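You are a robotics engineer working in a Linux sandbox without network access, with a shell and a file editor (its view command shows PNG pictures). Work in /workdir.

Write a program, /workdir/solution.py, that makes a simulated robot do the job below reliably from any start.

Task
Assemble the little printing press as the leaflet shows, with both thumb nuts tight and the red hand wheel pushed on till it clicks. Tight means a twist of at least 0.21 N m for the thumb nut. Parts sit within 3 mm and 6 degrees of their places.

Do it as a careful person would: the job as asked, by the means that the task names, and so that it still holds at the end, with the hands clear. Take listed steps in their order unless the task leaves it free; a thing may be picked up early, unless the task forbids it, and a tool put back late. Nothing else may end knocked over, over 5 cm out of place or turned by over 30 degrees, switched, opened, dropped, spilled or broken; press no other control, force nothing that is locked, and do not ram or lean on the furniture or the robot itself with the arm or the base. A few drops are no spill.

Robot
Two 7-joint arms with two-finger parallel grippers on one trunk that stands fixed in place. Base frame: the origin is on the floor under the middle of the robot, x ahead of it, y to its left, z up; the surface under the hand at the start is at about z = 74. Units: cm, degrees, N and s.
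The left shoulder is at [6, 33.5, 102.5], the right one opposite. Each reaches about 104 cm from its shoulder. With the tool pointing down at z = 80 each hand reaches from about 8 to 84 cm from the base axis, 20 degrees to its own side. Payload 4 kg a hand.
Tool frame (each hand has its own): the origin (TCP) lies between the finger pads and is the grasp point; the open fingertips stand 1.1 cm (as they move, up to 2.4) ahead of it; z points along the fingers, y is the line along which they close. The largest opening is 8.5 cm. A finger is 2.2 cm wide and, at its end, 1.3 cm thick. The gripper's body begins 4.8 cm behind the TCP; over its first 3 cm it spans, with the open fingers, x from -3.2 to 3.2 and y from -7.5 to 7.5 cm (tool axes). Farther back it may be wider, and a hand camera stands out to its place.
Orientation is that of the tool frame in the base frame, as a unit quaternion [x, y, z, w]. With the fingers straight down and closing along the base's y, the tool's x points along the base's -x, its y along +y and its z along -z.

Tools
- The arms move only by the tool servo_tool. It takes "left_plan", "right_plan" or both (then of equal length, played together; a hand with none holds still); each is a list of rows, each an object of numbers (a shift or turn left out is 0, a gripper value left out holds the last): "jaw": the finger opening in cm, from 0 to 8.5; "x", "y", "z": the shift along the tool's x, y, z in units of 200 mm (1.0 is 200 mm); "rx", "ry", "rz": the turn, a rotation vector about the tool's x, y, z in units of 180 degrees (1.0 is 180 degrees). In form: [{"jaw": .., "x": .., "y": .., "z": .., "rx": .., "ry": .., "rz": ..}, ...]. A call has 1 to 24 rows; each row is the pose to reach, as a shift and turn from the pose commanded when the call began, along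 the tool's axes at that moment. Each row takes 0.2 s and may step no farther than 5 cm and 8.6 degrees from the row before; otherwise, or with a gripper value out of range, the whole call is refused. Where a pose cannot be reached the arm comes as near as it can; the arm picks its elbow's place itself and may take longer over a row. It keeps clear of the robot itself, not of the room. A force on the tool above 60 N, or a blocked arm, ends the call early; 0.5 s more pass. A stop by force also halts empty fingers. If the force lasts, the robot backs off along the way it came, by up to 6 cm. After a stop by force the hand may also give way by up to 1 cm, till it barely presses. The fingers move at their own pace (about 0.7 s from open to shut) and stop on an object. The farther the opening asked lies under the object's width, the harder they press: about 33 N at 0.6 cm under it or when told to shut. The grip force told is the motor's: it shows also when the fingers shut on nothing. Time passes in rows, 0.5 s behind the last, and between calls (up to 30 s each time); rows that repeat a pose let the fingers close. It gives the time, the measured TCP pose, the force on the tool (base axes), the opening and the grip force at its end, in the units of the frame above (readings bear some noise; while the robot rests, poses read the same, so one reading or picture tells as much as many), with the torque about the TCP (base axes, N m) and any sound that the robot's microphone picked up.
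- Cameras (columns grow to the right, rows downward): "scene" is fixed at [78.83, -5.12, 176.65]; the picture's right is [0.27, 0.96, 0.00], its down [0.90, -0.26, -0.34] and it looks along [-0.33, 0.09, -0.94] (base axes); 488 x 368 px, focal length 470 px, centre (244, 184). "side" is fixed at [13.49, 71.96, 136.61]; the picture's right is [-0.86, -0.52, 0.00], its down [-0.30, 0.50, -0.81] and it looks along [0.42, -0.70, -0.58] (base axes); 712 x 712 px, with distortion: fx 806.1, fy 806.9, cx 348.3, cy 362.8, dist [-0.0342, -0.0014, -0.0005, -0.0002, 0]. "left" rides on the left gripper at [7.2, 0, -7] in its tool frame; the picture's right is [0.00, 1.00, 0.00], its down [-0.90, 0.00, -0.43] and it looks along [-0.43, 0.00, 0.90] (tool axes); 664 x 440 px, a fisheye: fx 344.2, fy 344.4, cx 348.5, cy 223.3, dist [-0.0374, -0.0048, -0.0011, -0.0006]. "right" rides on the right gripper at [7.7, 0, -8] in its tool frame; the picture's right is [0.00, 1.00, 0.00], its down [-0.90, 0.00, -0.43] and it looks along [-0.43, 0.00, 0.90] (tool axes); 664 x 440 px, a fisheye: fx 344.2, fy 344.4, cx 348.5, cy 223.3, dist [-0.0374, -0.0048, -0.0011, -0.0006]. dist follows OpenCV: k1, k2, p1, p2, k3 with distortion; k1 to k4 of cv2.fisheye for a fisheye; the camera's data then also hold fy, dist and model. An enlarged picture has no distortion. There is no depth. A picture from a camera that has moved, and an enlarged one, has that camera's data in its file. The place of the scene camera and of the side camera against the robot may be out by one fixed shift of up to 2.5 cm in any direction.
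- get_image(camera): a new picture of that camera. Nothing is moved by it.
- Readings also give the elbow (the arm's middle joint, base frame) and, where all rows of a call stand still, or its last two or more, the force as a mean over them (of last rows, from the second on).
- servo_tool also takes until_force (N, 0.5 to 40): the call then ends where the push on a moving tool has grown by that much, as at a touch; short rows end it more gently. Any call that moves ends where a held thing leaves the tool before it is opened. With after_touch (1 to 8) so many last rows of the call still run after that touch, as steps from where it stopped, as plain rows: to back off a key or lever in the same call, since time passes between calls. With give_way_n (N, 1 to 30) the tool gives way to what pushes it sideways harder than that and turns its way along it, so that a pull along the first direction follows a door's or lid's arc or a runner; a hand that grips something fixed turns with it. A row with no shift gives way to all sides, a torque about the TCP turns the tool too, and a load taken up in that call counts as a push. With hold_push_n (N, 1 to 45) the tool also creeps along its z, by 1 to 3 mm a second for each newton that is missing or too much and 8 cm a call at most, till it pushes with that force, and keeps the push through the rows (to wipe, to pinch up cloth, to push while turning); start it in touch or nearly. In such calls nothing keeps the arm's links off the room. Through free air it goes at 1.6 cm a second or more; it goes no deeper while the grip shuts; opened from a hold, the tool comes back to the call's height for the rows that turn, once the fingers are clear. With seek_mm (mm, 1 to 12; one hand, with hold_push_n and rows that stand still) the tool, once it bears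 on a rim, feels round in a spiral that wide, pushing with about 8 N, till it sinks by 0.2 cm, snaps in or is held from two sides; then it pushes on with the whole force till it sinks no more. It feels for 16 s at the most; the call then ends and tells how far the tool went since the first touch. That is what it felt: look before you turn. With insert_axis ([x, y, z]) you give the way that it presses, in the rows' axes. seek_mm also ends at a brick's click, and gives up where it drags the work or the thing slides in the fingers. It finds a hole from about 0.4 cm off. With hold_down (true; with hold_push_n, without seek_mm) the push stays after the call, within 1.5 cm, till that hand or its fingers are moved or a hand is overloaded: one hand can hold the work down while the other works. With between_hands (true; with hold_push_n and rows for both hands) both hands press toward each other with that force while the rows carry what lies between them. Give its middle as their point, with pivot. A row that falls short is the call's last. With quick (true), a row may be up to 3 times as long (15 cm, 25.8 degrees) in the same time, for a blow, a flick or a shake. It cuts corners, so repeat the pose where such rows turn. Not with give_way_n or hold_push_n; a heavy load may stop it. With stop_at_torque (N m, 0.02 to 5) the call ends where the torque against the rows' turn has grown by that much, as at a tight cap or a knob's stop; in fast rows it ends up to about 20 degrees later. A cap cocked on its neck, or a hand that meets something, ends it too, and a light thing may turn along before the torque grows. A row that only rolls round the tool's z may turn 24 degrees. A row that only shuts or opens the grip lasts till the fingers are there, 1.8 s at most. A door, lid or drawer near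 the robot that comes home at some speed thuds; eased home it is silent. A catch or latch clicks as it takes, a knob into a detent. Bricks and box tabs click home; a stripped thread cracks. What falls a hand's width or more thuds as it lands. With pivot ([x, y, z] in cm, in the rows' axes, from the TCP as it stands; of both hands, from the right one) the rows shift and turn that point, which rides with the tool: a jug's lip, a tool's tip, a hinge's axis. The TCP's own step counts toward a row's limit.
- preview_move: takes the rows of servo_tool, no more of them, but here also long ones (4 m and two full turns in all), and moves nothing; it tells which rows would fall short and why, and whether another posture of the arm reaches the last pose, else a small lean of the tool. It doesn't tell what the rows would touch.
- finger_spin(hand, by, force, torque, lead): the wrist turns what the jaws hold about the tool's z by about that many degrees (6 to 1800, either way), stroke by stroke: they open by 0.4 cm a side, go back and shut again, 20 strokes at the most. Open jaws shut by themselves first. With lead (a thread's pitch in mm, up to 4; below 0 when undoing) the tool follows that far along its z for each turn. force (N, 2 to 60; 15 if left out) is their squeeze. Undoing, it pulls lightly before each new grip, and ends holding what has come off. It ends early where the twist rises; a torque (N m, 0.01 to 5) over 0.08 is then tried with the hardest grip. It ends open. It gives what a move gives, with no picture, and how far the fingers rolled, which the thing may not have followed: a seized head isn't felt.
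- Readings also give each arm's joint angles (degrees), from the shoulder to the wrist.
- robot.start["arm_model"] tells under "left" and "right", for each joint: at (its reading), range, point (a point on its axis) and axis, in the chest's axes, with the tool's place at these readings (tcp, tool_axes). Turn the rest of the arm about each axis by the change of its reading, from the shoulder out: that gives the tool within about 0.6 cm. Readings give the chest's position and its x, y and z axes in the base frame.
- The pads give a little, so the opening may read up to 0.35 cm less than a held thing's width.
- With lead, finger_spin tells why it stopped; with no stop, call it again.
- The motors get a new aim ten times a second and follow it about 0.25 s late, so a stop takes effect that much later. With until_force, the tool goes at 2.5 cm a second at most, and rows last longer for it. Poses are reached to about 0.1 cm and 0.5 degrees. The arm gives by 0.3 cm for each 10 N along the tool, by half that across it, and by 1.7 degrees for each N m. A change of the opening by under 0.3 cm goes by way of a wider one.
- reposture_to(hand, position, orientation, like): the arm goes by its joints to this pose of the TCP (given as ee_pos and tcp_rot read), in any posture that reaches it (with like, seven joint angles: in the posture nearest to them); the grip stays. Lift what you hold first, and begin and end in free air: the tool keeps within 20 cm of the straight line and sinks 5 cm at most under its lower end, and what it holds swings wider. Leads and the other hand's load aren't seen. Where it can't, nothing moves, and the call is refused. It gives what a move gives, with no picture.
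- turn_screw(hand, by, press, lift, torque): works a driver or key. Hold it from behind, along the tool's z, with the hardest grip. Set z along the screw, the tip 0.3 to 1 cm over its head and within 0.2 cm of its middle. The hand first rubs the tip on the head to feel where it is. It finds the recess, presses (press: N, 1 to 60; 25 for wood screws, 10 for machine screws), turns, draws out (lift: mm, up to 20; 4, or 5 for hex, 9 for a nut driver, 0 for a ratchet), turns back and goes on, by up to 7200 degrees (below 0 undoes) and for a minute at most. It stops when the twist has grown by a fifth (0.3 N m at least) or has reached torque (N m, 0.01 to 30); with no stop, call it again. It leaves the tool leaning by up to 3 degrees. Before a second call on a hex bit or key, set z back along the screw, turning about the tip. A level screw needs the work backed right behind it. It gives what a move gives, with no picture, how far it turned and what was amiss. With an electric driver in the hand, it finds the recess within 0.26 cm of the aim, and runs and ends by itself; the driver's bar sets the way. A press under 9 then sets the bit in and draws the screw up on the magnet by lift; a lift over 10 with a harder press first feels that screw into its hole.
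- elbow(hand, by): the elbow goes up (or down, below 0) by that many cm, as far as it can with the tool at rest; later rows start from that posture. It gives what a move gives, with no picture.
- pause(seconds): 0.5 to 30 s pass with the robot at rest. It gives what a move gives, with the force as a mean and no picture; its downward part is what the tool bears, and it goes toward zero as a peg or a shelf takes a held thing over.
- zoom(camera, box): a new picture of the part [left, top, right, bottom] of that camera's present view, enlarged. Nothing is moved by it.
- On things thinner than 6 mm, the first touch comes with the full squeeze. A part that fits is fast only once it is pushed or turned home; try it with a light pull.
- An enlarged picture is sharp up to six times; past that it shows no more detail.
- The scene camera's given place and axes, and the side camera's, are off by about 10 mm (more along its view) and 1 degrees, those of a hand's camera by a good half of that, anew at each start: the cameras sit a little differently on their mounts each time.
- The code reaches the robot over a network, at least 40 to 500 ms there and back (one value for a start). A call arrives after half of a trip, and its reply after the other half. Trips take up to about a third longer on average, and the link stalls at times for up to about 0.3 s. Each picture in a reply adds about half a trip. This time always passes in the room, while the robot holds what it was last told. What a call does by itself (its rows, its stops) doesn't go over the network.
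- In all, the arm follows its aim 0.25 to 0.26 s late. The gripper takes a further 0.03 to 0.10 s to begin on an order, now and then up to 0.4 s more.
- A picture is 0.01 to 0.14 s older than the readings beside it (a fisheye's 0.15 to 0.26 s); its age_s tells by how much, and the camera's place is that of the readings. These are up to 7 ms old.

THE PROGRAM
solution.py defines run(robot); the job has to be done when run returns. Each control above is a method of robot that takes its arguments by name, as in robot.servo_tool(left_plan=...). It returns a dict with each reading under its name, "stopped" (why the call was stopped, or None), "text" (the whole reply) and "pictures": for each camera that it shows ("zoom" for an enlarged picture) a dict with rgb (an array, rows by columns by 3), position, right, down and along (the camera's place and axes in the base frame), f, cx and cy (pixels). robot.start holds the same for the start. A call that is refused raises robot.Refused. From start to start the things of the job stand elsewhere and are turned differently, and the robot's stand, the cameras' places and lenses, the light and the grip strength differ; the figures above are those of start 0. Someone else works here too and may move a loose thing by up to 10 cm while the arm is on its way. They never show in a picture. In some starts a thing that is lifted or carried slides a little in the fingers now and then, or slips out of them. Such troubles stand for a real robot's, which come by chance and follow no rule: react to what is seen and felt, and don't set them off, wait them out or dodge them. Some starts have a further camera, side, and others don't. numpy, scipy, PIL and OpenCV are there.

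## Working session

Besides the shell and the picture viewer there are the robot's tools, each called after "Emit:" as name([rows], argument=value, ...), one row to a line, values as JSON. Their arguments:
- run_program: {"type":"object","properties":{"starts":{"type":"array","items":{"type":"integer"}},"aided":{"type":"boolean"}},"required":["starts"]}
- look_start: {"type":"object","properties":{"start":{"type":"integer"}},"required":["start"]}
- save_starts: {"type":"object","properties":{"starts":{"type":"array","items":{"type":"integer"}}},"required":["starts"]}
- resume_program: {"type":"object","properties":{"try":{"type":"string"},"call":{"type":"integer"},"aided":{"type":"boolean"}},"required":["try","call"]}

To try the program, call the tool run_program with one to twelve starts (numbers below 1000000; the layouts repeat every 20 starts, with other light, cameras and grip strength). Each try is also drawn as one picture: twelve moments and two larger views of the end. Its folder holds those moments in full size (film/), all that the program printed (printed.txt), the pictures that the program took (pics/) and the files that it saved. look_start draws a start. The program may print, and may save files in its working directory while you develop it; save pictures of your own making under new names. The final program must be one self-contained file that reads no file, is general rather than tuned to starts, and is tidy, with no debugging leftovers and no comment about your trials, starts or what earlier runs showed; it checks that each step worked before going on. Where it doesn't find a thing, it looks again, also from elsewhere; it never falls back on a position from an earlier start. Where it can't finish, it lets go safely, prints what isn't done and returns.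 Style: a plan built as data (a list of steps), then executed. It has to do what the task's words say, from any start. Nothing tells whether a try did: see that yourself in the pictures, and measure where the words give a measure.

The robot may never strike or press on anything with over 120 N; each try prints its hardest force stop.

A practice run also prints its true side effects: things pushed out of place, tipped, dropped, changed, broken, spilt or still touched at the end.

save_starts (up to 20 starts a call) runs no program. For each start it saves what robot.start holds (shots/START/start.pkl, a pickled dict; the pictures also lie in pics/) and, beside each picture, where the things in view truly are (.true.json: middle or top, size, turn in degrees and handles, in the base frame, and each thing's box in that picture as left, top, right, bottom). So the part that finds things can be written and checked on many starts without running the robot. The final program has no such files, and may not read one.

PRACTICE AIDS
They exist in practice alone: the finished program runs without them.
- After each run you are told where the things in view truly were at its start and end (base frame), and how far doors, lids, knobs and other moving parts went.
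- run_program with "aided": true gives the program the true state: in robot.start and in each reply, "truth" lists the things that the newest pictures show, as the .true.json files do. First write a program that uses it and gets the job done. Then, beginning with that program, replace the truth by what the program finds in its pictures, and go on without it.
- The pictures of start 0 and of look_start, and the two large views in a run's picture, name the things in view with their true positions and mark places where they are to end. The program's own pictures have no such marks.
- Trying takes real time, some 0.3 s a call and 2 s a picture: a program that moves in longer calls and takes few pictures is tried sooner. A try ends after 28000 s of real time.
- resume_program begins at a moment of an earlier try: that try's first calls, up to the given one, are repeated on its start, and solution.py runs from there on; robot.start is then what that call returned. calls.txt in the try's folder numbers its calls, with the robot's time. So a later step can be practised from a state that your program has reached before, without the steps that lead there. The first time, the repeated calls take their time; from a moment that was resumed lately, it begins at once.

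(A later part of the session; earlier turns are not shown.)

```bash
cd /workdir; cat src/c_models.py src/d_arm.py
```

```text
# --------------------------------------------------------------------------------------- the press

def press_frame():
    pieces = [box((-6, 6), (-9.5, 9.5), (0, 0.7))]
    for i, j in product((-1, 1), repeat=2):
        cheek = (3.62 * i, 4.8 * i)
        pin = [(9.83, 0.39), (12.26, 0.39), (12.36, 0.31)] if i == j else \
              [(9.83, 0.38), (10.52, 0.38), (10.67, 0.23)]
        pieces += [
            prism(cheek, [(0.666 * j, 0.7), (4.2 * j, 0.7), (2.89 * j, 9.83), (0.9 * j, 9.83), (0.666 * j, 9.61)]),
            box(cheek, (0.45 * j, 0.666 * j), (0.7, 7.18)),
            box((2.93 * i, 3.38 * i), (6.13 * j, 7.06 * j), (4.12, 4.52)),
            lathe(pin, centre=(4.2 * i, 2 * j, 0), sides=16)]
    for i in (-1, 1):
        pieces += [box((3.62 * i, 4.8 * i), (-0.45, 0.45), (0.7, 2.33)),
                   box((-3.38, 3.38), (6.13 * i, 7.06 * i), (0.7, 4.12))]
    return Shape(pieces, [(oblong((-5.88, -5.06), (-2.2, 2.2), 0.7), UP)], 0.3)


def roller(body, shoulder, near_end, journal):
    def rod(start, end, radius, bevel):
        return lathe([(start, radius - bevel), (start + bevel, radius),
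                      (end - bevel, radius), (end, radius - bevel)], "x")
    return Shape([rod(-body, body, 1.4, 0.08), rod(-shoulder, shoulder, 0.8, 0.1),
                  rod(near_end, 5.0, journal, 0.16)])


def flange(side):
    outline = [(1.03, 0.79), (0.66, 0.79), (0.66, -0.33), (0.89, -0.49), (1.03, -0.49)]
    return np.array([(side * x, y, z) for y in (-0.98, 0.98) for x, z in outline])


BOARD_LEVEL, BOARD_THICKNESS = 74.6, 0.6
FRAME = press_frame()
BOARD = Shape([box((-12, 20), (-39, 39), (-BOARD_THICKNESS, 0))], spacing=0.8)
CRADLES = Shape([box((x - 0.5, x + 0.5), (y - 1.6, y + 1.6), (0, 2.1)) for x in (-6.2, 2.2) for y in (-17, 17)]
                + [box((-7.9, -4.0), (-26.5, -23.5), (0, 1.9)), box((-7.3, -5.7), (-28, -22), (0, 1.5))], spacing=2.0)
CRADLED = Shape([box((-10, 4), (y - 2, y + 2), (0, 3.7)) for y in (-17, 17)]
                + [box((-7.5, -3.7), (-28.2, -21.8), (0, 6.3))], spacing=5.0)
LEAFLET = Shape([apply(turn("z", 90), prism((-22, 22), [(0.3, 0), (-19.5, 0), (-11, 27), (-8.2, 27)]))], spacing=5.0)
STEEL = roller(2.82, 3.4, -5.0, 0.4)
RUBBER = roller(2.9, 3.47, -7.4, 0.6)
BED = Shape([box((-2.8, 2.8), (-8.8, 8.8), (-0.55, 0.55))],
            [(oblong((-1.88, 1.88), (-7.69, -3.54), 0.55), UP)])
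FERN = Shape([box((-1.8, 1.8), (-2, 2), (-0.7, 0.7))], spacing=0.12)
LONG_LEAVES = box(np.arange(-0.8, 0.3, 0.1), np.arange(1.0, 1.45, 0.1), [0.7])
BEARING = Shape([flange(-1), flange(1), box((-0.72, 0.72), (-0.55, 0.55), (-0.79, 0.79))], spacing=0.1)
PLATE = Shape([box((-5.2, 5.2), (-2.9, 2.9), (-0.5, 0.5))],
              [(lathe([(0.5 * k, 0.466)], centre=(4.2 * i, 2 * j, 0), sides=16), k * UP)
               for i, j, k in product((-1, 1), repeat=3)])
NUT = Shape([lathe([(-0.36, 1.5), (0.85, 1.5)], sides=12), lathe([(-0.85, 0.8), (-0.36, 0.8)], sides=24)],
            [(lathe([(0.85 * k, 0.44)], sides=20), k * UP) for k in (-1, 1)], 0.12)
WHEEL = Shape([lathe([(-1.6, 2.7), (-1.4, 2.9), (-0.4, 2.9), (-0.2, 2.7)], "x", sides=48),
               lathe([(-0.2, 1.1), (1.6, 1.1)], "x")],
              [(lathe([(1.6, 0.64)], "x", sides=20), X)])

DOWN = turn("y", 180)
HALF_TURNS = [np.eye(4)] + [turn(axis, 180) for axis in "xyz"]
LEAST_PURCHASE, MOST_LEAN = 0.4, 62


@dataclass(eq=False)
class Grip:
    """A way of holding a part."""
    across: np.ndarray          # the direction in which the fingers close
    width: float
    depths: tuple               # how far the fingertips may go past the centre, the best first
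    centre: tuple = (0, 0, 0)
    cost: float = 0.0
    up: tuple = (0, 0, 1)       # the side from which the hand comes, unless it leans
    narrowest: float = np.inf   # the least opening that counts as a hold, if well under the width

    def hands(self, corners, asides):
        """The tool's poses in the axes of a part with these corners, each with its cost."""
        square = pose(self.centre, np.c_[np.cross(self.up, self.across), self.across, np.negative(self.up)])
        for lean, side, (rank, depth), aside in product(range(0, 360, 15), (0, 180), enumerate(self.depths), asides):
            hand = square @ turn("y", lean) @ turn("z", side)
            if depth - ((corners - self.centre) @ hand[:3, 2]).min() > LEAST_PURCHASE:
                yield (hand @ shift(aside, 0, depth - fingertip(self.width)),
                       self.cost + rank + 12 * max(0, -0.2 - depth) + 10 * abs(aside))

    def holds_at(self, opening):
        return min(self.narrowest, self.width - 0.4) < opening < self.width + 0.4


@dataclass(eq=False)
class Part:
    name: str
    shape: Shape
    colour: str                 # the colour by which it is spotted from afar ...
    patch: tuple                # ... and the size of that patch
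    hues: tuple                 # the colours that its body may show from near by
    grips: list
    twins: tuple = (np.eye(4),) # the turns that leave its shape the same
    sides: tuple = ()           # its directions, other than z, that may point up as it lies
    axle: str = ""              # the axis about which it is round
    emblem: np.ndarray = None   # dark points that tell its twins apart
    sure: float = 0.6

    def attitudes(self):
        """Which of its directions may point up, in groups from the usual to the rare."""
        yield [UP]
        if self.sides:
            yield self.sides
        z = np.linspace(-0.995, 0.995, 200)
        around = np.arange(200) * np.pi * (3 - np.sqrt(5))
        ups = np.c_[np.sqrt(1 - z ** 2) * np.cos(around), np.sqrt(1 - z ** 2) * np.sin(around), z]
        if self.axle:
            lean = np.radians(np.arange(10, 180, 10))
            ups = np.roll(np.c_[np.sin(lean), 0 * lean, np.cos(lean)], "xyz".index(self.axle) + 1, axis=1)
        yield [up for up in ups if np.ptp(self.shape.corners @ up) < 8.5
               and all(tuple(up.round(3)) >= tuple(apply(T, up).round(3)) for T in self.twins)]

    def yaws(self, up):
        if self.axle and abs(up["xyz".index(self.axle)]) > 0.999:
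            return np.arange(0, 30, 7.5)
        half = any(apply(T, up) @ up > 0.999 for T in self.twins[1:])
        return np.arange(0, 180 if half else 360, min(12.0, 40 / self.shape.radius))

    def righted(self, T, views):
        """Of the poses that look the same, the one that stands most nearly upright or shows the emblem."""
        def shown(twin):
            view = max(views, key=lambda view: unit(view.eye - twin[:3, 3]) @ twin[:3, 2])
            if unit(view.eye - twin[:3, 3]) @ twin[:3, 2] < 0.2:
                return 0.15
            spots, mirrored = (sample(view.rgb, view.project(apply(at, self.emblem))[None])[0, :, 0]
                               for at in (twin, twin @ turn("z", 180)))
            return np.mean(spots < 0.8 * np.median(mirrored))

        if self.axle == "x":
            return T @ turn("x", np.degrees(np.arctan2(-T[2, 1], T[2, 2])))
        return max((T @ twin for twin in self.twins), key=(lambda twin: twin[2, 2]) if self.emblem is None else shown)

    def unrolled(self, T, reference):
        """The same pose, but turned about a level axle just as the reference is."""
        if self.axle == "x":
            return pose(T[:3, 3], (aligning(reference[:3, 0], T[:3, 0]) @ reference)[:3, :3])
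        return T

    def skew(self, a, b):
        """The angle by which two of its poses differ, as far as that matters to the press."""
        if self.axle:
            return min(tilt(np.roll((inv(a) @ b @ twin)[:3, k], 2 - k))
                       for k in ["xyz".index(self.axle)] for twin in self.equals)
        return min(angle(a, b @ twin) for twin in self.equals)

    def rough_grips(self, T):
        """Level grips across the part as it lies, good only for moving it to a better spot."""
        directions = [apply(turn("z", yaw), X) @ T[:3, :3] for yaw in range(0, 180, 15)]
        widths = [np.ptp(self.shape.corners @ across) for across in directions]
        return [Grip(across, width, (0.4, 0.0, -0.3), cost=8 + 15 * (width - min(widths)), up=T[2, :3], narrowest=0.8)
                for across, width in zip(directions, widths) if width < min(7.0, min(widths) + 2.0)]

    def top(self, T):
        """The direction of the part that ought to point up, as near to doing so as its symmetry allows."""
        return max(((T @ twin)[:3, 2] for twin in self.equals), key=lambda top: top[2])

    def rests(self, T, hand, width):
        """The directions of the part that a hand which took it from this pose can have up when laying it
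        down, each with a cost, the best first: flat, tipped so that it falls upright, or just as it was."""
        def height(ups):
            return -(self.shape.corners @ ups.T).min(0)

        top, back = self.top(T) @ T[:3, :3], -hand[:3, 2]
        flats = np.unique([apply(twin, up).round(6) for twin in self.twins for up in (UP, *self.sides)], axis=0)
        arc = np.radians(np.arange(0, 71, 5))[:, None]
        arc = unit(np.cos(arc) * top + np.sin(arc) * unit(back - back @ top * top))
        tipped = [arc[k] for k in (6, 9, 12) if (np.diff(height(arc[:k + 2])) > 0).all()]
        fingers, tops = apply(hand, hand_points(width)), np.array(self.equals)[:, :3, 2]
        options = [(tilt(self.top(T)) + 10, T[2, :3])]
        for up, cost in [*((up, 0) for up in flats), *((up, 40) for up in tipped)]:
            lean, wrong = np.degrees(np.arccos(np.clip([back @ up, (tops @ up).max()], -1, 1)))
            if lean < MOST_LEAN and (fingers @ up).min() + height(up) > 0.03:
                options.append((wrong + cost + lean / 20, up))
        return sorted(options, key=lambda option: option[0])

    @property
    def equals(self):
        """The turns of the part that make no difference to the press."""
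        return self.twins if self.emblem is None else self.twins[:1]


STEEL_ROLLER = Part("steel roller", STEEL, "grey", (5.4, 2.2), ("grey", "white"),
                    [Grip(Y, 2.8, (0.8, 0.55), (x, 0, 0), abs(x)) for x in (0, -1, 1)],
                    (np.eye(4), turn("z", 180)), axle="x")
PRESS_BED = Part("press bed", BED, "white", (17, 5), ("white", "grey"),
                 [Grip(X, 5.6, (0.3, 0.05), (0, y, 0), cost) for y, cost in ((5.8, 0), (-5.8, 1), (7.4, 4), (-7.4, 6), (0, 0))],
                 sides=(-UP, X, -X), sure=0.66)
FERN_BLOCK = Part("fern block", FERN, "green", (1.6, 1.6), ("green", "grey", "ground"),
                  [Grip(X, 3.6, (-0.05, 0.4, -0.27, -0.5, -0.8)), Grip(Y, 4.0, (-0.05, 0.4, -0.27, -0.5, -0.8), cost=1),
                   Grip(UP, 1.4, (0.0, -0.8), up=X)],
                  HALF_TURNS, (X, Y), emblem=LONG_LEAVES, sure=0.68)
RUBBER_ROLLER = Part("rubber roller", RUBBER, "black", (5.4, 2.4), ("black",),
                     [Grip(Y, 2.8, (0.8, 0.55), (x, 0, 0), abs(x)) for x in (0, -1, 1)], axle="x")
BRASS_BEARING = Part("bearing", BEARING, "yellow", (1.5, 1.5), ("yellow",),
                     [Grip(X, 2.1, (0.4, -0.17, -0.35)), Grip(Y, 2.0, (0.4, 0.1, -0.17, -0.35)),
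                      Grip(UP, 1.6, (0.4, -0.17, -0.35), up=X)],
                     (np.eye(4), turn("z", 180)), (-UP, X, Y), sure=0.72)
TOP_PLATE = Part("top plate", PLATE, "yellow", (10, 5.4), ("yellow",),
                 [Grip(Y, 5.8, (0.25, 0.05), (x, 0, 0), abs(x)) for x in (0, -1.5, 1.5, -3, 3)], HALF_TURNS, (Y,))
THUMB_NUT = Part("thumb nut", NUT, "black", (2.1, 2.1), ("black",),
                 [Grip(apply(turn("z", yaw), Y), 2.9, (0.5, 0.25, -0.1, -0.45), (0, 0, 0.25)) for yaw in range(0, 180, 30)],
                 [turn("z", yaw) for yaw in range(0, 360, 30)], (-UP, X), "z", sure=0.7)
HAND_WHEEL = Part("hand wheel", WHEEL, "red", (4.6, 2.0), ("red",),
                  [Grip(apply(T, Y), 5.8, (0.75, 0.45, 0.15, -0.2, -0.5), (-0.9, 0, 0), up=apply(T, UP))
                   for T in (turn("x", roll) for roll in range(0, 180, 30))],
                  [turn("x", roll) for roll in range(0, 360, 30)], (X, -X), "x")

# ---------------------------------------------------------------------------------------- the arms

FINGER = Shape([prism((-1.15, 1.15), [(0, 0), (1.35, 0), (1.6, -3.3), (0, -3.3)]),
                prism((-1.5, 1.5), [(0, -3.3), (1.6, -3.3), (3.3, -4.5), (3.3, -6.5), (0, -6.5)])], spacing=0.4)
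PALM = Shape([box((-3.2, 3.2), (-3.8, 3.8), (-6.4, -5.0))], spacing=2.0)
HAND = Shape([PALM.corners, box((-2, 2), (-7.2, 7.2), (-10, -5.0)),
              lathe([(-6.4, 3.8), (-12, 3.8), (-13, 4.7), (-24, 4.7)], sides=16),
              box((5.7, 9.7), (-2, 2), (-10.5, -5.8)), box((-6.5, 6), (-2.5, 2.5), (-13, -9))], spacing=0.7)
JOINT_ROOM = 8


def fingertip(opening):
    """How far the fingertips stand ahead of the TCP; they swing on an arc as they close."""
    return 2.4 - 5.72 * (0.9947 - np.sqrt(1 - (opening / 11.44 - 0.1028) ** 2))


def finger_poses(opening):
    return [turn("z", side) @ shift(0, opening / 2, fingertip(opening)) for side in (0, 180)]


@lru_cache(maxsize=None)
def hand_points(opening):
    return np.vstack([HAND.points] + [apply(T, np.r_[FINGER.points, FINGER.corners]) for T in finger_poses(opening)])


@lru_cache(maxsize=None)
def sparse_hand_points(opening):
    """Fewer points of the hand, with the fingers open and a little less so."""
    fingers = [apply(T, FINGER.points[::3]) for gap in (opening - 0.6, opening) for T in finger_poses(gap)]
    return np.vstack([HAND.points[::10], *fingers])


def polyline(stations, shares):
    """The points at these shares of the way along a line through the stations."""
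    run = np.r_[0, np.cumsum(norm(np.diff(stations, axis=0), axis=1))]
    return np.transpose([np.interp(shares * run[-1], run, values) for values in np.transpose(stations)])


def length(stations):
    return norm(np.diff(stations, axis=0), axis=1).sum()


def route(start, goal, step=4.0, swing=7.5, long_way=False, via=()):
    """Poses from start to goal, straight or by way of some places, turning the short or the long way round."""
    change = goal @ inv(start)
    yaw = heading(change)
    lean = rotvec(turn("z", -yaw) @ change)
    if long_way:
        yaw -= np.copysign(360, yaw)
    stations = [start[:3, 3], *[(x, y, goal[2, 3]) for x, y in via], goal[:3, 3]]
    count = int(np.ceil(max(length(stations) / step, np.hypot(yaw, np.degrees(norm(lean))) / swing, 1)))
    shares = np.arange(1, count + 1) / count
    return [pose(position, spin(UP * np.radians(share * yaw)) @ spin(share * lean) @ start[:3, :3])
            for share, position in zip(shares, polyline(stations, shares))]


@dataclass
class Way:
    """A planned move of an arm: up, across and down."""
    arm: "Arm"
    legs: list
    joints: np.ndarray          # the joint angles at its end
    parks_first: bool = False


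class Terrain:
    """The height of whatever stands on the table, on a fine grid."""
    CELL, CORNER, SIZE = 0.1, np.array([0.0, -85.0]), (1200, 1700)

    def __init__(self, level, bodies=()):
        self.height = np.full(self.SIZE, level, np.float32)
        for shape, T in bodies:
            corners = self.cells(apply(T, shape.corners))
            cells = np.mgrid[corners[0].min():corners[0].max() + 1, corners[1].min():corners[1].max() + 1]
            xy = (cells.reshape(2, -1).T + 0.5) * self.CELL + self.CORNER
            above = np.c_[xy, np.full(len(xy), 200.0)]
            tops = 200 - shape.entries(apply(inv(T), above), -T[2:3, :3])
            np.maximum.at(self.height, self.cells(xy), tops.astype(np.float32))

    def cells(self, points):
        return tuple(((points[:, :2] - self.CORNER) / self.CELL).astype(int).clip(0, np.array(self.SIZE) - 1).T)

    def under(self, points):
        return self.height[self.cells(points)]

    def clearance(self, points, beside=0.0):
        """How far the points stay above everything, even when nudged aside."""
        nudges = [(0, 0, 0)] + [(x, y, 0) for x, y in product((-beside, beside), repeat=2) if beside]
        return min((points[:, 2] - self.under(points + nudge)).min() for nudge in nudges)

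    def clears(self, points, above=0.0, beside=0.0):
        return self.clearance(points, beside) >= above

    def flight(self, poses, body, floor, low):
        """The poses, raised on gentle slopes till the body's points are above the floor and clear of
        everything. A low flight also comes down wherever it can."""
        heights = np.array(poses)[:, 2, 3]
        needed = heights + [max(floor - points[:, 2].min(), 1.0 - self.clearance(points, 1.0))
                            for points in (apply(T, body) for T in poses)]
        rows = np.arange(len(poses))
        lowest = (needed - 2.4 * (abs(rows - rows[:, None]) - 1).clip(0)).max(1)
        if low:
            heights = np.maximum(heights[0] - 2.4 * rows, heights[-1] - 2.4 * rows[::-1])
        return [pose((*T[:2, 3], z), T[:3, :3]) for T, z in zip(poses, np.maximum(heights, lowest))]


class Arm:
    """One arm with its gripper and camera."""

    def __init__(self, robot, name, readings):
        self.robot, self.name, self.readings = robot, name, readings
        self.side, self.sounds, self.parked = 1 if name == "left" else -1, [], None
        model = robot.start["arm_model"][name]
        chest = pose(robot.start["chest position"], np.transpose(robot.start["chest axes"]))
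        self.zero, (self.low, self.high) = np.array(model["at"]), np.transpose(model["range"])
        self.pivots, self.axes = apply(chest, model["point"]), unit(np.array(model["axis"]) @ chest[:3, :3].T)
        self.home = chest @ pose(model["tcp"], Rotation.from_matrix(np.transpose(model["tool_axes"])).as_matrix())
        self.lens = robot.start["pictures"][name]
        self.stated_mount = self.mount = inv(self.pose) @ camera_pose(self.lens)

    def reading(self, key):
        return np.array(self.readings[f"{self.name}_{key}"], float)

    @property
    def pose(self):
        return pose(self.reading("ee_pos"), Rotation.from_quat(self.reading("tcp_rot")).as_matrix())

    @property
    def joints(self):
        return self.reading("joint angles")

    @property
    def gap(self):
        return float(self.reading("finger_gap"))

    def forward(self, joints):
        """The tool's pose and the Jacobian at these joint angles."""
        T, pivots, axes = np.eye(4), [], []
        for pivot, axis, change in zip(self.pivots, self.axes, np.radians(joints - self.zero)):
            pivots.append(apply(T, pivot))
            axes.append(T[:3, :3] @ axis)
            R = spin(axis * change)
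            T = T @ pose(pivot - R @ pivot, R)
        T = T @ self.home
        return T, np.hstack([np.cross(axes, T[:3, 3] - np.array(pivots)) / 30, axes]).T

    def room(self, joints):
        """How far the nearest joint is from its stop."""
        return min((joints - self.low).min(), (self.high - joints).min())

    def follow(self, joints, poses):
        """The least room left to the joints along the poses, and their angles at the end."""
        room, excused = np.inf, min(self.room(joints), 0) - 8
        for count, goal in enumerate(poses):
            for _ in range(8):
                T, J = self.forward(joints)
                error = np.r_[(goal - T)[:3, 3] / 30, cv2.Rodrigues(goal[:3, :3] @ T[:3, :3].T)[0][:, 0]]
                if norm(error) < 4e-3:
                    break
                joints = joints + np.degrees(J.T @ np.linalg.solve(J @ J.T + 1e-4 * np.eye(6), error))
            else:
                return -np.inf, joints
            room = min(room, self.room(joints))
            if room < excused:
                break
        return room, joints

    def reaches(self, goal):
        """A quick test that the wrist is within reach of the shoulder and well ahead of the trunk."""
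        wrist = apply(goal @ inv(self.home), self.pivots[5])
        upper, lower = norm(self.pivots[3] - self.pivots[1]), norm(self.pivots[5] - self.pivots[3])
        return 0.34 < norm(wrist - self.pivots[1]) / (upper + lower) < 0.99 and wrist[0] > self.pivots[1, 0] + 5

    def command(self, control, **arguments):
        reply = getattr(self.robot, control)(**arguments)
        self.readings.update(reply)
        if reply.get("heard"):
            self.sounds.append(reply["heard"])
        return reply

    def servo(self, rows, **options):
        return self.command("servo_tool", **{f"{self.name}_plan": rows}, **options)

    def play(self, poses, jaw=None, **options):
        """Runs through the poses; returns the last reply."""
        for first in range(0, len(poses), 22):
            lead_in = route(self.pose, poses[first], 4.8, 8.4)[:-1]
            if len(lead_in) > 2:
                raise Setback(f"the {self.name} arm has fallen short of its way")
            rows = []
            for T in inv(self.pose) @ np.array(lead_in + poses[first:first + 22]):
                values = np.r_[T[:3, 3] / 20, rotvec(T) / np.pi].tolist()
                rows.append(dict(zip(("x", "y", "z", "rx", "ry", "rz"), values)))
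                if jaw is not None:
                    rows[-1]["jaw"] = float(jaw)
            reply = self.servo(rows, **options)
            if reply["stopped"]:
                break
        return reply

    def move(self, goal, step=2.0, **options):
        return self.play(route(self.pose, goal, step), **options)

    def settle(self, goal, tolerance=0.04):
        """Moves to a pose near by and takes out what error is left."""
        for _ in range(4):
            if apart(self.pose, goal) < tolerance and angle(self.pose, goal) < 0.3:
                break
            self.travel([route(self.pose, goal, 1.0)], exact=True)

    def roll(self, degrees, rows=2):
        """Turns the hand about its own axis; above zero is the way that tightens."""
        self.servo([{"rz": degrees * min(k, rows - 1) / (rows - 1) / 180} for k in range(1, rows + 1)])

    def set_jaw(self, opening):
        self.servo([{"jaw": float(np.clip(opening, 0, 8.5))}])

    def way(self, goal, terrain, body, floor, start=None, via=(), low=False):
        """Plans a way to the goal, with the body's points clear of the terrain and above the floor
        on the way across; None if there is none."""
        T, joints = start or (self.pose, self.joints)
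        needed = min(JOINT_ROOM, self.room(joints) - 8)
        for long_way in (False, True) if self.reaches(goal) else ():
            if self.room(self.follow(joints, route(T, goal, 12, 30, long_way))[1]) > JOINT_ROOM:
                across = terrain.flight([T, *route(T, goal, long_way=long_way, via=via)], body, floor, low)
                legs = [route(T, across[0], 2.5), across[1:], route(across[-1], goal, 2.5)]
                room, end = self.follow(joints, [at for leg in legs for at in leg[::-2][::-1]])
                if room > needed and self.room(end) > JOINT_ROOM:
                    return Way(self, legs, end)
        return None

    def travel(self, legs, jaw=None, exact=False, **options):
        """Runs through the legs, on which nothing should be touched."""
        for leg in legs:
            if exact or apart(self.pose, leg[-1]) > 0.3 or angle(self.pose, leg[-1]) > 1 or len(leg) > 2:
                reply = self.play(leg, jaw, **options)
                if reply["stopped"]:
                    raise Setback(f"the {self.name} arm was stopped: {reply['stopped']}")

    def aimed(self, target, sight, distance, yaw, pitch):
        """The tool's pose from which the camera, pitched from straight down and turned by the yaw,
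        has the target along the line of sight."""
        camera_lean = np.degrees(np.arccos(self.stated_mount[2, 2]))
        axes = (turn("z", yaw) @ turn("y", camera_lean - pitch) @ DOWN)[:3, :3]
        return pose(target - distance * unit(np.array(sight, float)) - axes @ self.mount[:3, 3], axes)

    def view_of(self, picture, bodies=()):
        tool = pose(self.pose[:3, 3], (camera_pose(picture) @ inv(self.stated_mount))[:3, :3])
        return View(picture, self, tool, [(PALM, tool), *[(FINGER, tool @ T) for T in finger_poses(self.gap)], *bodies])

    def look(self, target=None, radius=0.0, bodies=(), settled=False):
        """The camera's whole picture or, with a target, an enlarged one of that radius round it."""
        if not settled:
            self.command("pause", seconds=0.5)
        if target is None:
            return self.view_of(self.robot.get_image(camera=self.name)["pictures"][self.name], bodies)
        point = apply(inv(self.pose @ self.mount), target)
        size = np.array(self.lens["rgb"].shape[1::-1])
        half = int(np.clip(self.lens["f"] * np.arctan(radius / norm(point)), 30, size.min() // 2 - 1))
        middle = to_pixels(self.lens, point).clip(half, size - half).astype(int)
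        reply = self.robot.zoom(camera=self.name, box=np.r_[middle - half, middle + half].tolist())
        return self.view_of(reply["pictures"]["zoom"], bodies)
```

```bash
cd /workdir; cat src/e_bench.py
```

```text
# --------------------------------------------------------------------------------------- the bench

CLEAR_HEIGHT = 112
CALIBRATION_VIEWS = ((-90, 52), (-90, 2), (-180, 25), (-270, 25), (-60, 45), (-135, 10), (-120, 45))
OUTLOOKS = (((48, 41, -90), (48, 13, -90)),
            ((40, 30, -180), (56, 36, -270), (54, 4, -270), (36, 8, -90)))


@dataclass
class Find:
    """A part seen at a pose, with the enlarged and the whole pictures of it."""
    part: Part
    pose: np.ndarray
    views: list
    wholes: list


class Bench:
    """What is known about the work on the table, and the ways of looking at it."""

    def __init__(self, robot):
        readings = dict(robot.start)
        self.arms = [Arm(robot, name, readings) for name in ("left", "right")]
        self.robot, self.scene_error = robot, np.eye(4)
        self.frame = self.board = self.leaflet = self.active = self.reference = None
        self.seated, self.survey, self.recent = [], [], []
        self.terrain = self.skyline = Terrain(101)

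    @property
    def press(self):
        """The frame and the parts seated in it, as shapes with their poses."""
        return [(FRAME, self.frame)] + [(part.shape, self.frame @ T) for part, T in self.seated]

    def remap(self):
        """Maps what stands on the table; ways also keep clear of what may still lie in the cradles."""
        level = self.board[2, 3] - BOARD_THICKNESS
        bodies = [(BOARD, self.board), (CRADLES, self.board), (LEAFLET, self.leaflet)] + self.press
        self.terrain, self.skyline = Terrain(level, bodies), Terrain(level, bodies + [(CRADLED, self.board)])

    def way(self, arm, goal, opening=8.5, load=None, start=None, via=()):
        """A way for a hand. A load is carried low, so that it has not far to fall."""
        if load is None:
            return arm.way(goal, self.skyline, hand_points(opening), BOARD_LEVEL + 7.5, start)
        return arm.way(goal, self.skyline, np.r_[hand_points(opening), load], BOARD_LEVEL + 3.3, start, via, low=True)

    def ways(self, goal, opening):
        """Ways to a goal for an empty hand: for the arm at work from where it is, then for either
        arm from its parking place."""
        arms = sorted(self.arms, key=lambda arm: (arm is not self.active, -arm.side * goal[1, 3]))
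        for arm, start in [(arm, None) for arm in arms if arm is self.active] + [(arm, arm.parked) for arm in arms]:
            way = self.way(arm, goal, opening, start=start)
            if way:
                way.parks_first = start is not None
                yield way

    def go(self, way, opening):
        if way.parks_first and way.arm is self.active:
            self.park(way.arm)
        self.use(way.arm)
        way.arm.travel(way.legs, opening)

    def way_round(self, arm, goal, opening, load):
        """A way for a loaded hand that passes over the press, and by the table's edge, as little as it can."""
        def cost(via):
            stations = np.array([ends[0], *via, ends[1]])
            x, y, _ = polyline(stations, np.linspace(0, 1, 60)).T
            over = (abs(x) < 7) & (abs(y) < 11)
            return length(stations) * np.mean(1 + 8 * over + 6 * (over & (abs(y) < 4.5)) + 2 * (x < -9))

        direct = self.way(arm, goal, opening, load)
        if not direct:
            return None
        ends = apply(inv(self.frame), [arm.pose[:3, 3], goal[:3, 3]]) * (1, 1, 0)
        posts = box((-8, 0, 9.5), (-13, 0, 13), [0])
        via = min((via for count in range(4) for via in permutations(posts, count)), key=cost)
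        via = [apply(self.frame, post)[:2] for post in via]
        return self.way(arm, goal, opening, load, via=via) or direct

    def park(self, arm):
        """Raises an arm and takes it to its own side, in a posture with room on every joint."""
        arm.travel([route(arm.pose, shift(z=max(0, CLEAR_HEIGHT - arm.pose[2, 3])) @ arm.pose)])
        for _ in range(4):
            try:
                arm.command("reposture_to", hand=arm.name, position=[34, 48 * arm.side, CLEAR_HEIGHT],
                            orientation=[1, 0, 0, 0], like=[-25, 0, 0, 90, 0, 85, 25])
                break
            except self.robot.Refused:
                upright = aligning(arm.pose[:3, 2], -UP)[:3, :3] @ arm.pose[:3, :3]
                arm.move(pose(0.7 * arm.pose[:3, 3] + 0.3 * np.array([34, 48 * arm.side, CLEAR_HEIGHT + 8]), upright), 4.0)
        else:
            raise Setback(f"the {arm.name} arm cannot be parked")
        arm.parked, self.active = (arm.pose, arm.joints), None
        note("parked", arm.name, arm.pose[:3, 3], arm.joints) #DBG

    def use(self, arm):
        """Gives the room over the table to one arm, or to none."""
        if self.active not in (arm, None):
            self.park(self.active)
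        self.active = arm

    def visit(self, arm, goals):
        """Takes the open hand to the first of the goals that is free and within reach."""
        goals = list(goals)
        for start, goal in product((None, arm.parked) if arm is self.active else (None,), goals):
            way = self.terrain.clears(apply(goal, hand_points(8.5)), 1.5, 1.0) and self.way(arm, goal, start=start)
            if way:
                way.parks_first = start is not None
                self.go(way, 8.5)
                return True
        return False

    def overview(self):
        """The fixed camera's picture of the table, with both arms out of the way."""
        self.use(None)
        self.arms[0].command("pause", seconds=0.5)
        picture = self.robot.get_image(camera="scene")["pictures"]["scene"]
        return View(picture, None, self.scene_error @ camera_pose(picture), [])

    def look_round(self, outlooks):
        """Takes whole pictures of the table from above."""
        self.survey, self.recent = [], []
        for arm in sorted(self.arms, key=lambda arm: arm is not self.active):
            for x, y, yaw in outlooks:
                target = np.array([x, y * arm.side, BOARD_LEVEL])
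                if self.visit(arm, (arm.aimed(target, -UP, height, (yaw + swing) * arm.side, 13)
                                    for swing in (0, 180, -30, 30) for height in (43, 47, 38))):
                    self.survey.append(arm.look())
                note("outlook", arm.name, arm.pose[:3, 3], arm.joints) #DBG

    def prepare(self):
        """Finds the frame, the board and the leaflet, and calibrates the cameras."""
        for arm in self.arms:
            self.park(arm)
        for outlooks in OUTLOOKS:
            self.look_round(outlooks)
            self.board = self.frame = frame_among(self.survey, Plan((48, 0, BOARD_LEVEL + 0.7), (32, 50), 0.4))
            if self.frame is not None:
                self.leaflet = leaflet_in(self.survey, Plan(apply(self.frame, (22, 0, -0.3)), (12, 40), 0.25), self.frame)
            if self.leaflet is not None:
                break
        else:
            raise Setback("the press frame and its leaflet are not to be seen")
        note("frame", self.frame[:3, 3], heading(self.frame), "leaflet", self.leaflet[:3, 3], heading(self.leaflet)) #DBG
        self.remap()
        for arm in sorted(self.arms, key=lambda arm: arm is not self.active):
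            self.calibrate(arm)
        self.board = fit(BOARD, self.frame, self.survey, (1.5, 1.0, 0.6, 0.3), (0, 0, 1e6, 1e9, 1e9, 0))
        note("board", (inv(self.frame) @ self.board)[:3, 3], heading(self.board)) #DBG
        self.remap()
        view = self.overview()
        seen = frame_among([view], Plan(self.board[:3, 3], (16, 20), 0.4))
        seen = self.board if seen is None else pose(seen[:3, 3], self.board[:3, :3])
        self.scene_error = self.board @ inv(fit(BOARD, seen, [view], (3, 2, 1.5, 1, 0.6), (0, 0, 0, 1e6, 1e6, 0)))

    def calibrate(self, arm):
        """Finds where the arm's camera really sits, from views of the frame from several sides."""
        views, seen = [], []
        for yaw, pitch in CALIBRATION_VIEWS:
            centre = apply(self.frame, (0, 0, 3))
            sight = apply(turn("z", yaw * arm.side) @ turn("y", -pitch), -UP)
            if not self.visit(arm, (arm.aimed(centre, sight, distance, yaw * arm.side, pitch + 7)
                                    for distance in (29, 34))):
                continue
            view = arm.look(centre, 13.5 if views else 16)
            T, score = frame_in(view, self.frame)
            note("calibration", arm.name, yaw, pitch, T[:3, 3], score, arm.joints) #DBG
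            if score > 0.55:
                views.append(view)
                seen.append(T)
                self.frame = shift(*T[:2, 3], BOARD_LEVEL) @ turn("z", heading(T))
            if len(views) < 4:
                continue
            equations = np.vstack([np.c_[np.eye(3), -view.camera[:3, :3]] for view in views])
            solution = np.linalg.lstsq(equations, np.hstack([T[:3, 3] for T in seen]), rcond=None)[0]
            arm.mount = arm.stated_mount @ pose(solution[3:])
            T = fit(FRAME, pose(solution[:3], self.frame[:3, :3]), views,
                    (0.5, 0.4, 0.3, 0.2, 0.12, 0.08, 0.06), calibrate=True)
            note("calibrated", arm.name, T[:3, 3], np.degrees(rotvec(T)), (inv(arm.stated_mount) @ arm.mount)[:3, 3], [support(FRAME, T, [view]) for view in views]) #DBG
            if min(support(FRAME, T, [view]) for view in views) > 0.5:
                arm.board = np.median([board_colour(view, T) for view in views], axis=0)
                self.frame = shift(*T[:3, 3]) @ turn("z", heading(T))
                return self.remap()
            arm.mount = arm.stated_mount
        raise Setback(f"the {arm.name} camera could not be calibrated")

    def viewpoints(self, arm, target, radius, taken):
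        """Poses from which to look at a place, the least hidden by the press first, all well away
        from the views already taken."""
        rim, now, goals = target + lathe([(0, min(radius, 3.0))], sides=8), arm.pose, []
        for lean, bearing in product((18, 30), range(0, 360, 45)):
            sight = apply(turn("z", bearing) @ turn("y", lean), -UP)
            if any(sight @ unit(target - view.eye) > np.cos(np.radians(30)) for view in taken):
                continue
            hidden = sum(shape.hides(apply(inv(T), target - 25 * sight), apply(inv(T), rim)).sum()
                         for shape, T in self.press)
            for farther, swing in product((0, 6, 14), (0, 45, -45, 90, -90, 180)):
                yaw = heading(now @ DOWN) + swing
                ahead = np.degrees(np.arcsin(apply(turn("z", -yaw), sight)[0]))
                goal = arm.aimed(target, sight, 20 + radius * 0.7 + farther, yaw, np.clip(ahead + 8, 8, 35))
                goals.append((3 * hidden + farther + abs(swing) / 20 + 0.1 * apart(goal, now) + 40 * (1 + sight[2]), goal))
        return [goal for _, goal in sorted(goals, key=lambda pair: pair[0])]

    def close_views(self, first, target, radius, margin=2.5, taken=()):
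        """Enlarged pictures of a place from two new sides, by the first arm if it can; whole ones are kept too."""
        views, self.recent = [], []
        for _ in range(2):
            if not any(self.visit(arm, self.viewpoints(arm, target, radius, [*taken, *views]))
                       for arm in sorted(self.arms, key=lambda arm: arm is not first)):
                return []
            first = self.active
            views.append(first.look(target, radius + margin, self.press))
            self.recent.append(first.look(bodies=self.press + [(LEAFLET, self.leaflet)], settled=True))
        return views

    def examine(self, part, place, scope):
        """Looks closely at a place; gives the part if it lies within the scope of it. What is doubtful
        or off the middle is looked at again."""
        offset = place[1] - self.frame[1, 3] / 2
        arm = self.active if self.active and abs(offset) < 4 else self.arms[int(offset < 0)]
        views = []
        for again in range(3):
            views = self.close_views(arm, place, part.shape.radius, scope + 0.7, views[:1])
            if not views:
                return None
            T, score = identify(part, views, place, self.levels(place, scope), scope, self.possible)
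            note("examined", part.name, place, T[:3, 3], heading(T), tilt(T[:3, 2]), score, self.active.name, self.active.joints) #DBG
            if score < part.sure - 0.28 or any(other is part and apart(self.frame @ seat, T) < 1
                                               for other, seat in self.seated):
                return None
            moved = norm((T[:3, 3] - place)[:2])
            if (score > part.sure - 0.08 and moved < 2.2) or (again and moved < 0.3 and score > part.sure - 0.18):
                for view in self.recent:
                    view.blockers.append((part.shape, T))
                return Find(part, T, views, list(self.recent))
            place, scope = T[:3, 3], 1.8
        return None

    def possible(self, part, T, slack):
        """Whether a part could lie at a pose without sinking into the table, the board or the press."""
        corners, core = apply(T, part.shape.corners), apply(T, 0.6 * part.shape.corners)
        on_board = BOARD.holds(apply(inv(self.board), corners) * (1, 1, 0) - (0, 0, BOARD_THICKNESS / 2), 0.2)
        return (corners[:, 2] > self.board[2, 3] - BOARD_THICKNESS * ~on_board - slack - 0.1).all() and \
            not any(shape.holds(apply(inv(at), core), slack).any() for shape, at in self.press)

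    def levels(self, place, scope):
        """The heights of the surfaces on which something near a place may rest."""
        heights = self.terrain.under(place + box(*[np.arange(-scope, scope + 0.1, 0.4)] * 2, [0]))
        heights = np.r_[heights, np.repeat(self.board[2, 3] + np.array([-BOARD_THICKNESS, 0, 0.6]), 3)]
        bins, counts = np.unique(np.rint(heights / 0.6), return_counts=True)
        return [np.median(heights[np.rint(heights / 0.6) == k]) for k in bins[counts > 2]]

    def leads(self, part, near, lost):
        """Places worth a look, each with its scope: where the part was last known unless it was lost
        there, where the table has changed since the step began, and where the part's colour shows."""
        plan = Plan(apply(self.board, (4, 0, 1.3)), (27, 58), 0.3)
        if near is not None:
            if not lost:
                yield near, 1.8
            spots = plan.points.reshape(-1, 3)
            spots = np.c_[spots[:, :2], self.terrain.under(spots) + 0.8]
            yield from ((place, 3.0) for place in changes(self.reference, self.overview(), spots, near)[:5])
        tried = []
        for outlooks in (None, *OUTLOOKS):
            if outlooks:
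                self.look_round(outlooks)
            for _ in range(3 if outlooks else 2):
                places = sightings(part, self.survey + self.recent, plan, self.board,
                                   self.press + [(LEAFLET, self.leaflet)])
                places = [place for place in places if all(norm(place - other) > 2 for other in tried)][:1]
                tried += places
                yield from ((place, 1.8) for place in places)

    def locate(self, part, near=None, lost=False):
        for place, scope in self.leads(part, near, lost):
            found = self.examine(part, place, scope)
            if found:
                return found
        raise DeadEnd(f"the {part.name} is not to be seen")

    def forget(self, part, T):
        """Blanks a part that has been taken away in the pictures at hand."""
        for view in self.survey + self.recent:
            view.blockers.append((part.shape, T))

    def refit_frame(self, view):
        """Measures the loose frame anew in a picture; tells whether it still stands about where it did."""
        T = fit(FRAME, self.frame, [view], (0.4, 0.25, 0.12, 0.08, 0.06), (1, 1, 60, 1e6, 1e6, 50))
        score = support(FRAME, T, [view])
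        note("refit", (inv(self.frame) @ T)[:3, 3], heading(inv(self.frame) @ T), score) #DBG
        if score > 0.35:
            self.frame = T
        return score > 0.35

    def frame_near(self, views, scope):
        """How well the frame's best pose within the scope of where it stood is borne out, and that pose."""
        hands = [[(shape, T) for shape, T in view.blockers if shape in (PALM, FINGER)] for view in views]
        guesses = [((self.frame @ turn("z", yaw))[:3, :3], [self.frame[2, 3]]) for yaw in np.linspace(-4, 4, 31) * scope]
        fits = []
        for T in [self.frame] + search(FRAME, views, apply(self.frame, (0, 0, 1)), guesses, scope)[:4]:
            for view, hand in zip(views, hands):
                view.blockers = hand + [(part.shape, T @ seat) for part, seat in self.seated]
            T = fit(FRAME, T, views, (0.6, 0.4, 0.25, 0.12, 0.08), (0, 0, 1e4, 1e7, 1e7, 0))
            fits.append((support(FRAME, T, views, 0.08 + 0.005 * scope), T))
        return max(fits, key=lambda pair: pair[0])

    def find_frame(self, arm):
        """Looks for the frame closely where it stood; failing that, widely and then closely again."""
        for scope in (1.5, 12.0, 1.5):
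            views = self.close_views(arm, apply(self.frame, (0, 0, 3)), 9 + scope)
            score, T = self.frame_near(views, scope) if views else (0, self.frame)
            note("frame found", scope, (inv(self.frame) @ T)[:3, 3], heading(inv(self.frame) @ T), score) #DBG
            if score > 0.35:
                self.frame = T
                self.remap()
                if scope < 2:
                    return
        raise Setback("the press frame is not to be seen")
```

```bash
cd /workdir; sed -n 1,260p src/f_job.py
```

```text
# ----------------------------------------------------------------------------------------- the job

SPARE_OPENING, NARROW_OPENING, LET_GO_OPENING = 1.4, 0.6, 1.0
ATTEMPTS = 16
IN_PLACE, IN_LINE = 0.25, 4.5
THREAD_PITCH, TIGHTENING_TWIST = 1.25, 0.3
SLIDES = sorted(product((0, -0.4, 0.4), (0, 0.3, 0.6, 1.0), (0, -7, 7), (0, -8, 8)),
                key=lambda slide: norm(np.divide(slide, (0.3, 0.5, 6, 6))))[:40]
SLIDES += [*product((-0.8, 0.8, -1.3, 1.3), [0], [0], [0]), *product([0], (0, 0.4), (-14, 14, -22, 22), [0])]
MISSEATINGS = [(0, 0, "x", 0), *product([0.25], [0], "xy", (-6, 6)), (0.5, 0, "x", 0),
               *product([0], (-0.5, 0.5, -1, 1), "x", [0])]


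@dataclass
class Step:
    words: str
    part: Part
    seat: np.ndarray            # the part's place, in the axes of what carries it
    entry: float                # how far before that place it first meets the press
    action: str = "set_in"      # how it is put there ...
    finish: str = "confirm"     # ... and what is done once it has been let go
    enough: float = IN_PLACE    # how near to its place it must be for that
    carrier: Part = None        # the part that carries it, if not the frame
    way_in: tuple = (0, 0, -1)


@dataclass
class Grasp:
    """A pose of the tool at which to take a part."""
    cost: float
    tool: np.ndarray
    opening: float
    grip: Grip
    final: bool                 # whether the part can be seated with it


@dataclass
class Hold:
    """A part in the fingers, with its pose in the tool's axes."""
    part: Part
    arm: Arm
    width: float
    inside: np.ndarray
    chances: int                # how many more times seating it may be tried with this hold
    frame_checked: bool = False

    @property
    def pose(self):
        return self.arm.pose @ self.inside

    @property
    def load(self):
        return apply(self.inside, np.r_[self.part.shape.points, self.part.shape.corners])


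class Assembler(Bench):
    """Fetches the parts and fits them."""

    def __init__(self, robot):
        super().__init__(robot)
        self.refused = robot.Refused
        self.hold = self.last_seen = None
        self.tried, self.lost = [], False

    def seat(self, step):
        carriers = [T for part, T in self.seated if part is step.carrier]
        return self.frame @ (carriers[0] if carriers else np.eye(4)) @ step.seat

    def way_in(self, step):
        return self.frame[:3, :3] @ step.way_in

    def before(self, step, distance):
        """The shift that goes back by this distance along the step's way in."""
        return pose(-distance * self.way_in(step))

    def remaining(self, step, T):
        """How far a part at this pose has still to go; infinite unless it lies on its way in."""
        offset = (self.seat(step) - T)[:3, 3]
        left = max(0.0, offset @ self.way_in(step))
        astray = norm(offset - left * self.way_in(step))
        return left if astray < IN_PLACE and step.part.skew(T, self.seat(step)) < IN_LINE else np.inf

    def fits(self, tool, width, spare, above=0.1, beside=0.1):
        """Whether the hand has room at a pose, shut on a part and opened from it."""
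        return all(self.terrain.clears(apply(tool, hand_points(min(8.5, opening))), above, beside)
                   for opening in (width, width + spare))

    def seatings(self, step, inside, width, leeway=0.0):
        """The part's twin places that the hand can serve with the part held like this, the hand most upright first."""
        seats = self.seat(step) @ np.array(step.part.equals)
        for lean, seat in sorted(((tilt(-(seat @ inv(inside))[:3, 2]), seat) for seat in seats), key=lambda pair: pair[0]):
            if lean < MOST_LEAN and self.fits(shift(z=leeway) @ seat @ inv(inside), width, LET_GO_OPENING, 0.05, 0.05):
                yield seat

    def grasps(self, step, found, grip, asides, clutter):
        """The ways of taking a part with a grip. Those cost least that can seat it, then those that right it."""
        part = found.part
        for hand, cost in grip.hands(part.shape.corners, asides):
            tool = found.pose @ hand
            lean = tilt(-tool[:3, 2])
            spares = [spare for spare in (SPARE_OPENING, NARROW_OPENING)
                      if lean < MOST_LEAN and self.fits(tool, grip.width, spare, 0.05, 0.05)]
            if not spares:
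                continue
            seat = next(self.seatings(step, inv(hand), grip.width), None) if grip in part.grips else None
            if seat is None:
                cost += 25 + part.rests(found.pose, hand, grip.width)[0][0] / 2
            else:
                cost += tilt(-(seat @ hand)[:3, 2]) / 6
            cost += lean / 12 + sum(20 for other in self.tried if apart(tool, other) < 1.2 and
                                    abs(tool[:3, 1] @ other[:3, 1]) > 0.9)
            for spare in spares:
                opening = min(8.5, grip.width + spare)
                yield Grasp(cost + 6 * (spare < SPARE_OPENING) + clutter.cost(apply(tool, sparse_hand_points(opening))),
                            tool, opening, grip, seat is not None)

    def approaches(self, step, found):
        """The grasps that an arm can reach, and carry on to the seat if they are meant to, with their
        ways. The choice is widened while nothing good turns up."""
        part, clutter = found.part, Clutter(found.wholes, self.board)
        every_grip = part.grips + part.rough_grips(found.pose)
        for grips, asides, limit in ((part.grips, [0], 25), (every_grip, [0], 100),
                                     (every_grip, [0, -0.6, 0.6, -1.1, 1.1], np.inf)):
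            grasps = [grasp for grip in grips for grasp in self.grasps(step, found, grip, asides, clutter) if grasp.cost < limit]
            note("grasps", len(grasps), sorted(grasp.cost for grasp in grasps)[:8]) #DBG
            for grasp in sorted(grasps, key=lambda grasp: grasp.cost)[:200]:
                start, inside, width = grasp.tool @ shift(z=-4), inv(grasp.tool) @ found.pose, grasp.grip.width
                if not self.terrain.clears(apply(start, hand_points(grasp.opening)), 0.1, 0.1):
                    continue
                load = apply(inside, part.shape.corners)
                hovers = [self.before(step, step.entry + 1) @ seat @ inv(inside) for seat in self.seatings(step, inside, width)]
                for way in self.ways(start, grasp.opening):
                    onward = (self.way(way.arm, hover, width, load, (start, way.joints)) for hover in hovers)
                    if way.arm.room(way.arm.follow(way.joints, [grasp.tool])[1]) > JOINT_ROOM / 2 and \
                            (not grasp.final or any(onward)):
                        yield way, grasp

    def slides(self, part, T):
        """Level shifts that are free for a part at this pose, the ones that leave most room round it first."""
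        points = apply(T, np.r_[part.shape.points, part.shape.corners])
        around = np.vstack([lathe([(0, part.shape.radius + gap)], sides=24) for gap in (0, 0.7, 1.4, 2.1)])
        options = []
        for way in lathe([(0, 1)], sides=24):
            for distance in np.arange(0.5, 5.1, 0.5):
                moved, place = points + distance * way, T[:3, 3] + distance * way
                if any(shape.holds(apply(inv(at), moved), 0.12).any() for shape, at in self.press):
                    break
                level = min(points[:, 2].min(), self.terrain.under(place[None])[0])
                walls = (self.terrain.under(place + around) - level - 0.5).clip(0, 3).mean()
                options.append((walls + 0.03 * distance + 3 * (apply(inv(self.board), place)[0] < -9), distance * way))
        return [slide for _, slide in sorted(options, key=lambda pair: pair[0]) if norm(slide) > 0.9]

    def drag(self, found):
        """Draws a part out of a corner with the shut fingers pressed lightly on it."""
        def free(*tools):
            return all(self.terrain.clears(apply(tool, hand_points(0)), 0.15, 0.1) for tool in tools)

        part, T, back = found.part, found.pose, shift(z=-3)
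        summit = np.r_[T[:2, 3], apply(T, part.shape.corners)[:, 2].max()]
        offsets = [0, *lathe([(0, 0.5), (0, 1.0)], sides=8)]
        tools = [pose(summit + offset) @ turn("z", yaw) @ turn("y", -lean) @ DOWN @ shift(-1.15 * (lean > 0), 0, -fingertip(0))
                 for lean, offset, yaw in product((0, 20, 35, 50), offsets, range(0, 360, 15))]
        tools = [tool for tool in tools if free(tool, shift(z=1) @ tool @ back)]
        for slide, tool in product(self.slides(part, T)[:40], tools):
            if not free(*route(tool, pose(slide) @ tool, 0.5), pose(slide + UP) @ tool @ back):
                continue
            for way in self.ways(shift(z=1) @ tool @ back, 0):
                arm = way.arm
                note("drag", arm.name, T[:3, 3], slide, tool[:3, 3], tilt(-tool[:3, 2])) #DBG
                self.go(way, 0)
                arm.travel([route(arm.pose, shift(z=1) @ tool, 0.4)], until_force=4)
                if arm.move(shift(z=-0.6) @ tool, 0.1, until_force=3)["stopped"]:
                    arm.move(pose(slide) @ arm.pose, 0.25, hold_push_n=5, insert_axis=(-arm.pose[2, :3]).tolist())
                    note("dragged", arm.pose[:3, 3], arm.readings["stopped"], arm.reading("ft_force")) #DBG
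                    self.last_seen = T[:3, 3] + slide
                arm.travel([route(arm.pose, shift(z=1) @ arm.pose @ back, 1.0)])
                return

    def pick(self, step, found):
        """Takes a part up and measures it in the fingers."""
        way, grasp = next(self.approaches(step, found), (None, None))
        if not way or sum(apart(tool, found.pose) < found.part.shape.radius + 2 for tool in self.tried) > 2:
            self.tried.clear()
            self.drag(found)
            raise Setback(f"the {found.part.name} could not be grasped where it lay")
        part, arm, grip, start = found.part, way.arm, grasp.grip, grasp.tool @ shift(z=-4)
        note("grasp", arm.name, grasp.tool[:3, 3], heading(grasp.tool @ DOWN), tilt(-grasp.tool[:3, 2]), grip.width, grasp.opening, grasp.final, grasp.cost) #DBG
        self.tried.append(grasp.tool)
        self.go(way, grasp.opening)
        arm.settle(start, 0.12)
        view = arm.look(found.pose[:3, 3], part.shape.radius + 1, self.press)
        T = part.unrolled(fit(part.shape, found.pose, found.views + [view], (0.15, 0.08, 0.06)), found.pose)
        note("again", (T - found.pose)[:3, 3], support(part.shape, T, [view])) #DBG
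        if support(part.shape, T, [view], 0.08) < 0.35:
            self.lost = True
            self.forget(part, found.pose)
            self.recent.append(arm.look(settled=True))
            raise Setback(f"the {part.name} has moved")
        tool = T @ inv(found.pose) @ grasp.tool
        away = self.before(step, 3) if self.remaining(step, T) < step.entry else shift(z=3)
        try:
            arm.travel([route(arm.pose, tool @ shift(z=-1.2), 0.5)], until_force=5)
            arm.travel([route(arm.pose, tool, 0.25)], until_force=5)
            arm.set_jaw(0)
            note("shut", (inv(tool) @ arm.pose)[:3, 3], arm.gap, arm.reading("ft_force")) #DBG
            if not grip.holds_at(arm.gap):
                raise Setback(f"the fingers did not close on the {part.name}")
        except Setback:
            arm.set_jaw(grasp.opening)
            arm.move(start)
            raise
        inside = inv(arm.pose) @ T
        inside = shift(y=-apply(inside, grip.centre)[1]) @ inside
        self.hold = Hold(part, arm, grip.width if grasp.final else arm.gap, inside, 2 if grasp.final else 0)
        if arm.move(away @ arm.pose, 0.5, until_force=12)["stopped"] and arm.gap > 0.5:
            self.let_go()
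            raise Setback(f"the {part.name} does not come away")
        if grasp.final:
            self.tried.pop()
        self.forget(part, T)
        self.measure_hold()

    def measure_hold(self, radius=0.0):
        """Measures where the part lies in the fingers, in which it may have slid; gives the picture."""
        hold = self.hold
        part, arm = hold.part, hold.arm
        view = arm.look(hold.pose[:3, 3], max(radius, part.shape.radius + 1.2))
        pads = shift(z=fingertip(hold.width))
        guesses = (view.tool @ shift(aside, 0, out) @ pads @ turn("y", pitch) @ turn("x", roll) @ inv(pads) @ hold.inside
                   for aside, out, pitch, roll in SLIDES)
        best = best_fit(part.shape, guesses, [view], (0.3, 0.3, 1, 3, 1, 3), view.tool[:3, :3])
        inside = part.unrolled(inv(view.tool) @ best[0], hold.inside)
        note("in hand", inside[:3, 3], "moved", (inside - hold.inside)[:3, 3], np.degrees(rotvec(inside @ inv(hold.inside))), best[1], arm.gap) #DBG
        if best[1] < 0.3:
            hold.chances = 0
            raise Setback(f"the {part.name} cannot be made out in the fingers")
        hold.inside = inside
        view.blockers.append((part.shape, best[0]))
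        return view

    def bring(self, step):
        """Carries the held part to just before its place; gives the tool's pose for having it seated."""
        hold = self.hold
        arm = hold.arm
        self.use(arm)
        for seat in sorted(self.seatings(step, hold.inside, hold.width, 0.15),
                           key=lambda seat: angle(seat, hold.pose) + 10 * tilt(-(seat @ inv(hold.inside))[:3, 2])):
            hover = self.before(step, step.entry + 1) @ seat @ inv(hold.inside)
            way = self.way_round(arm, hover, hold.width, hold.load)
            if way:
                break
        else:
            hold.chances = 0
            raise Setback(f"the {hold.part.name} cannot be seated as it is held")
        twin = inv(self.seat(step)) @ seat
        arm.travel(way.legs[:2])
        arm.travel([route(arm.pose, hover, 0.5)], until_force=8)
        view = self.measure_hold(7.0)
        view.blockers += self.press[1:]
```

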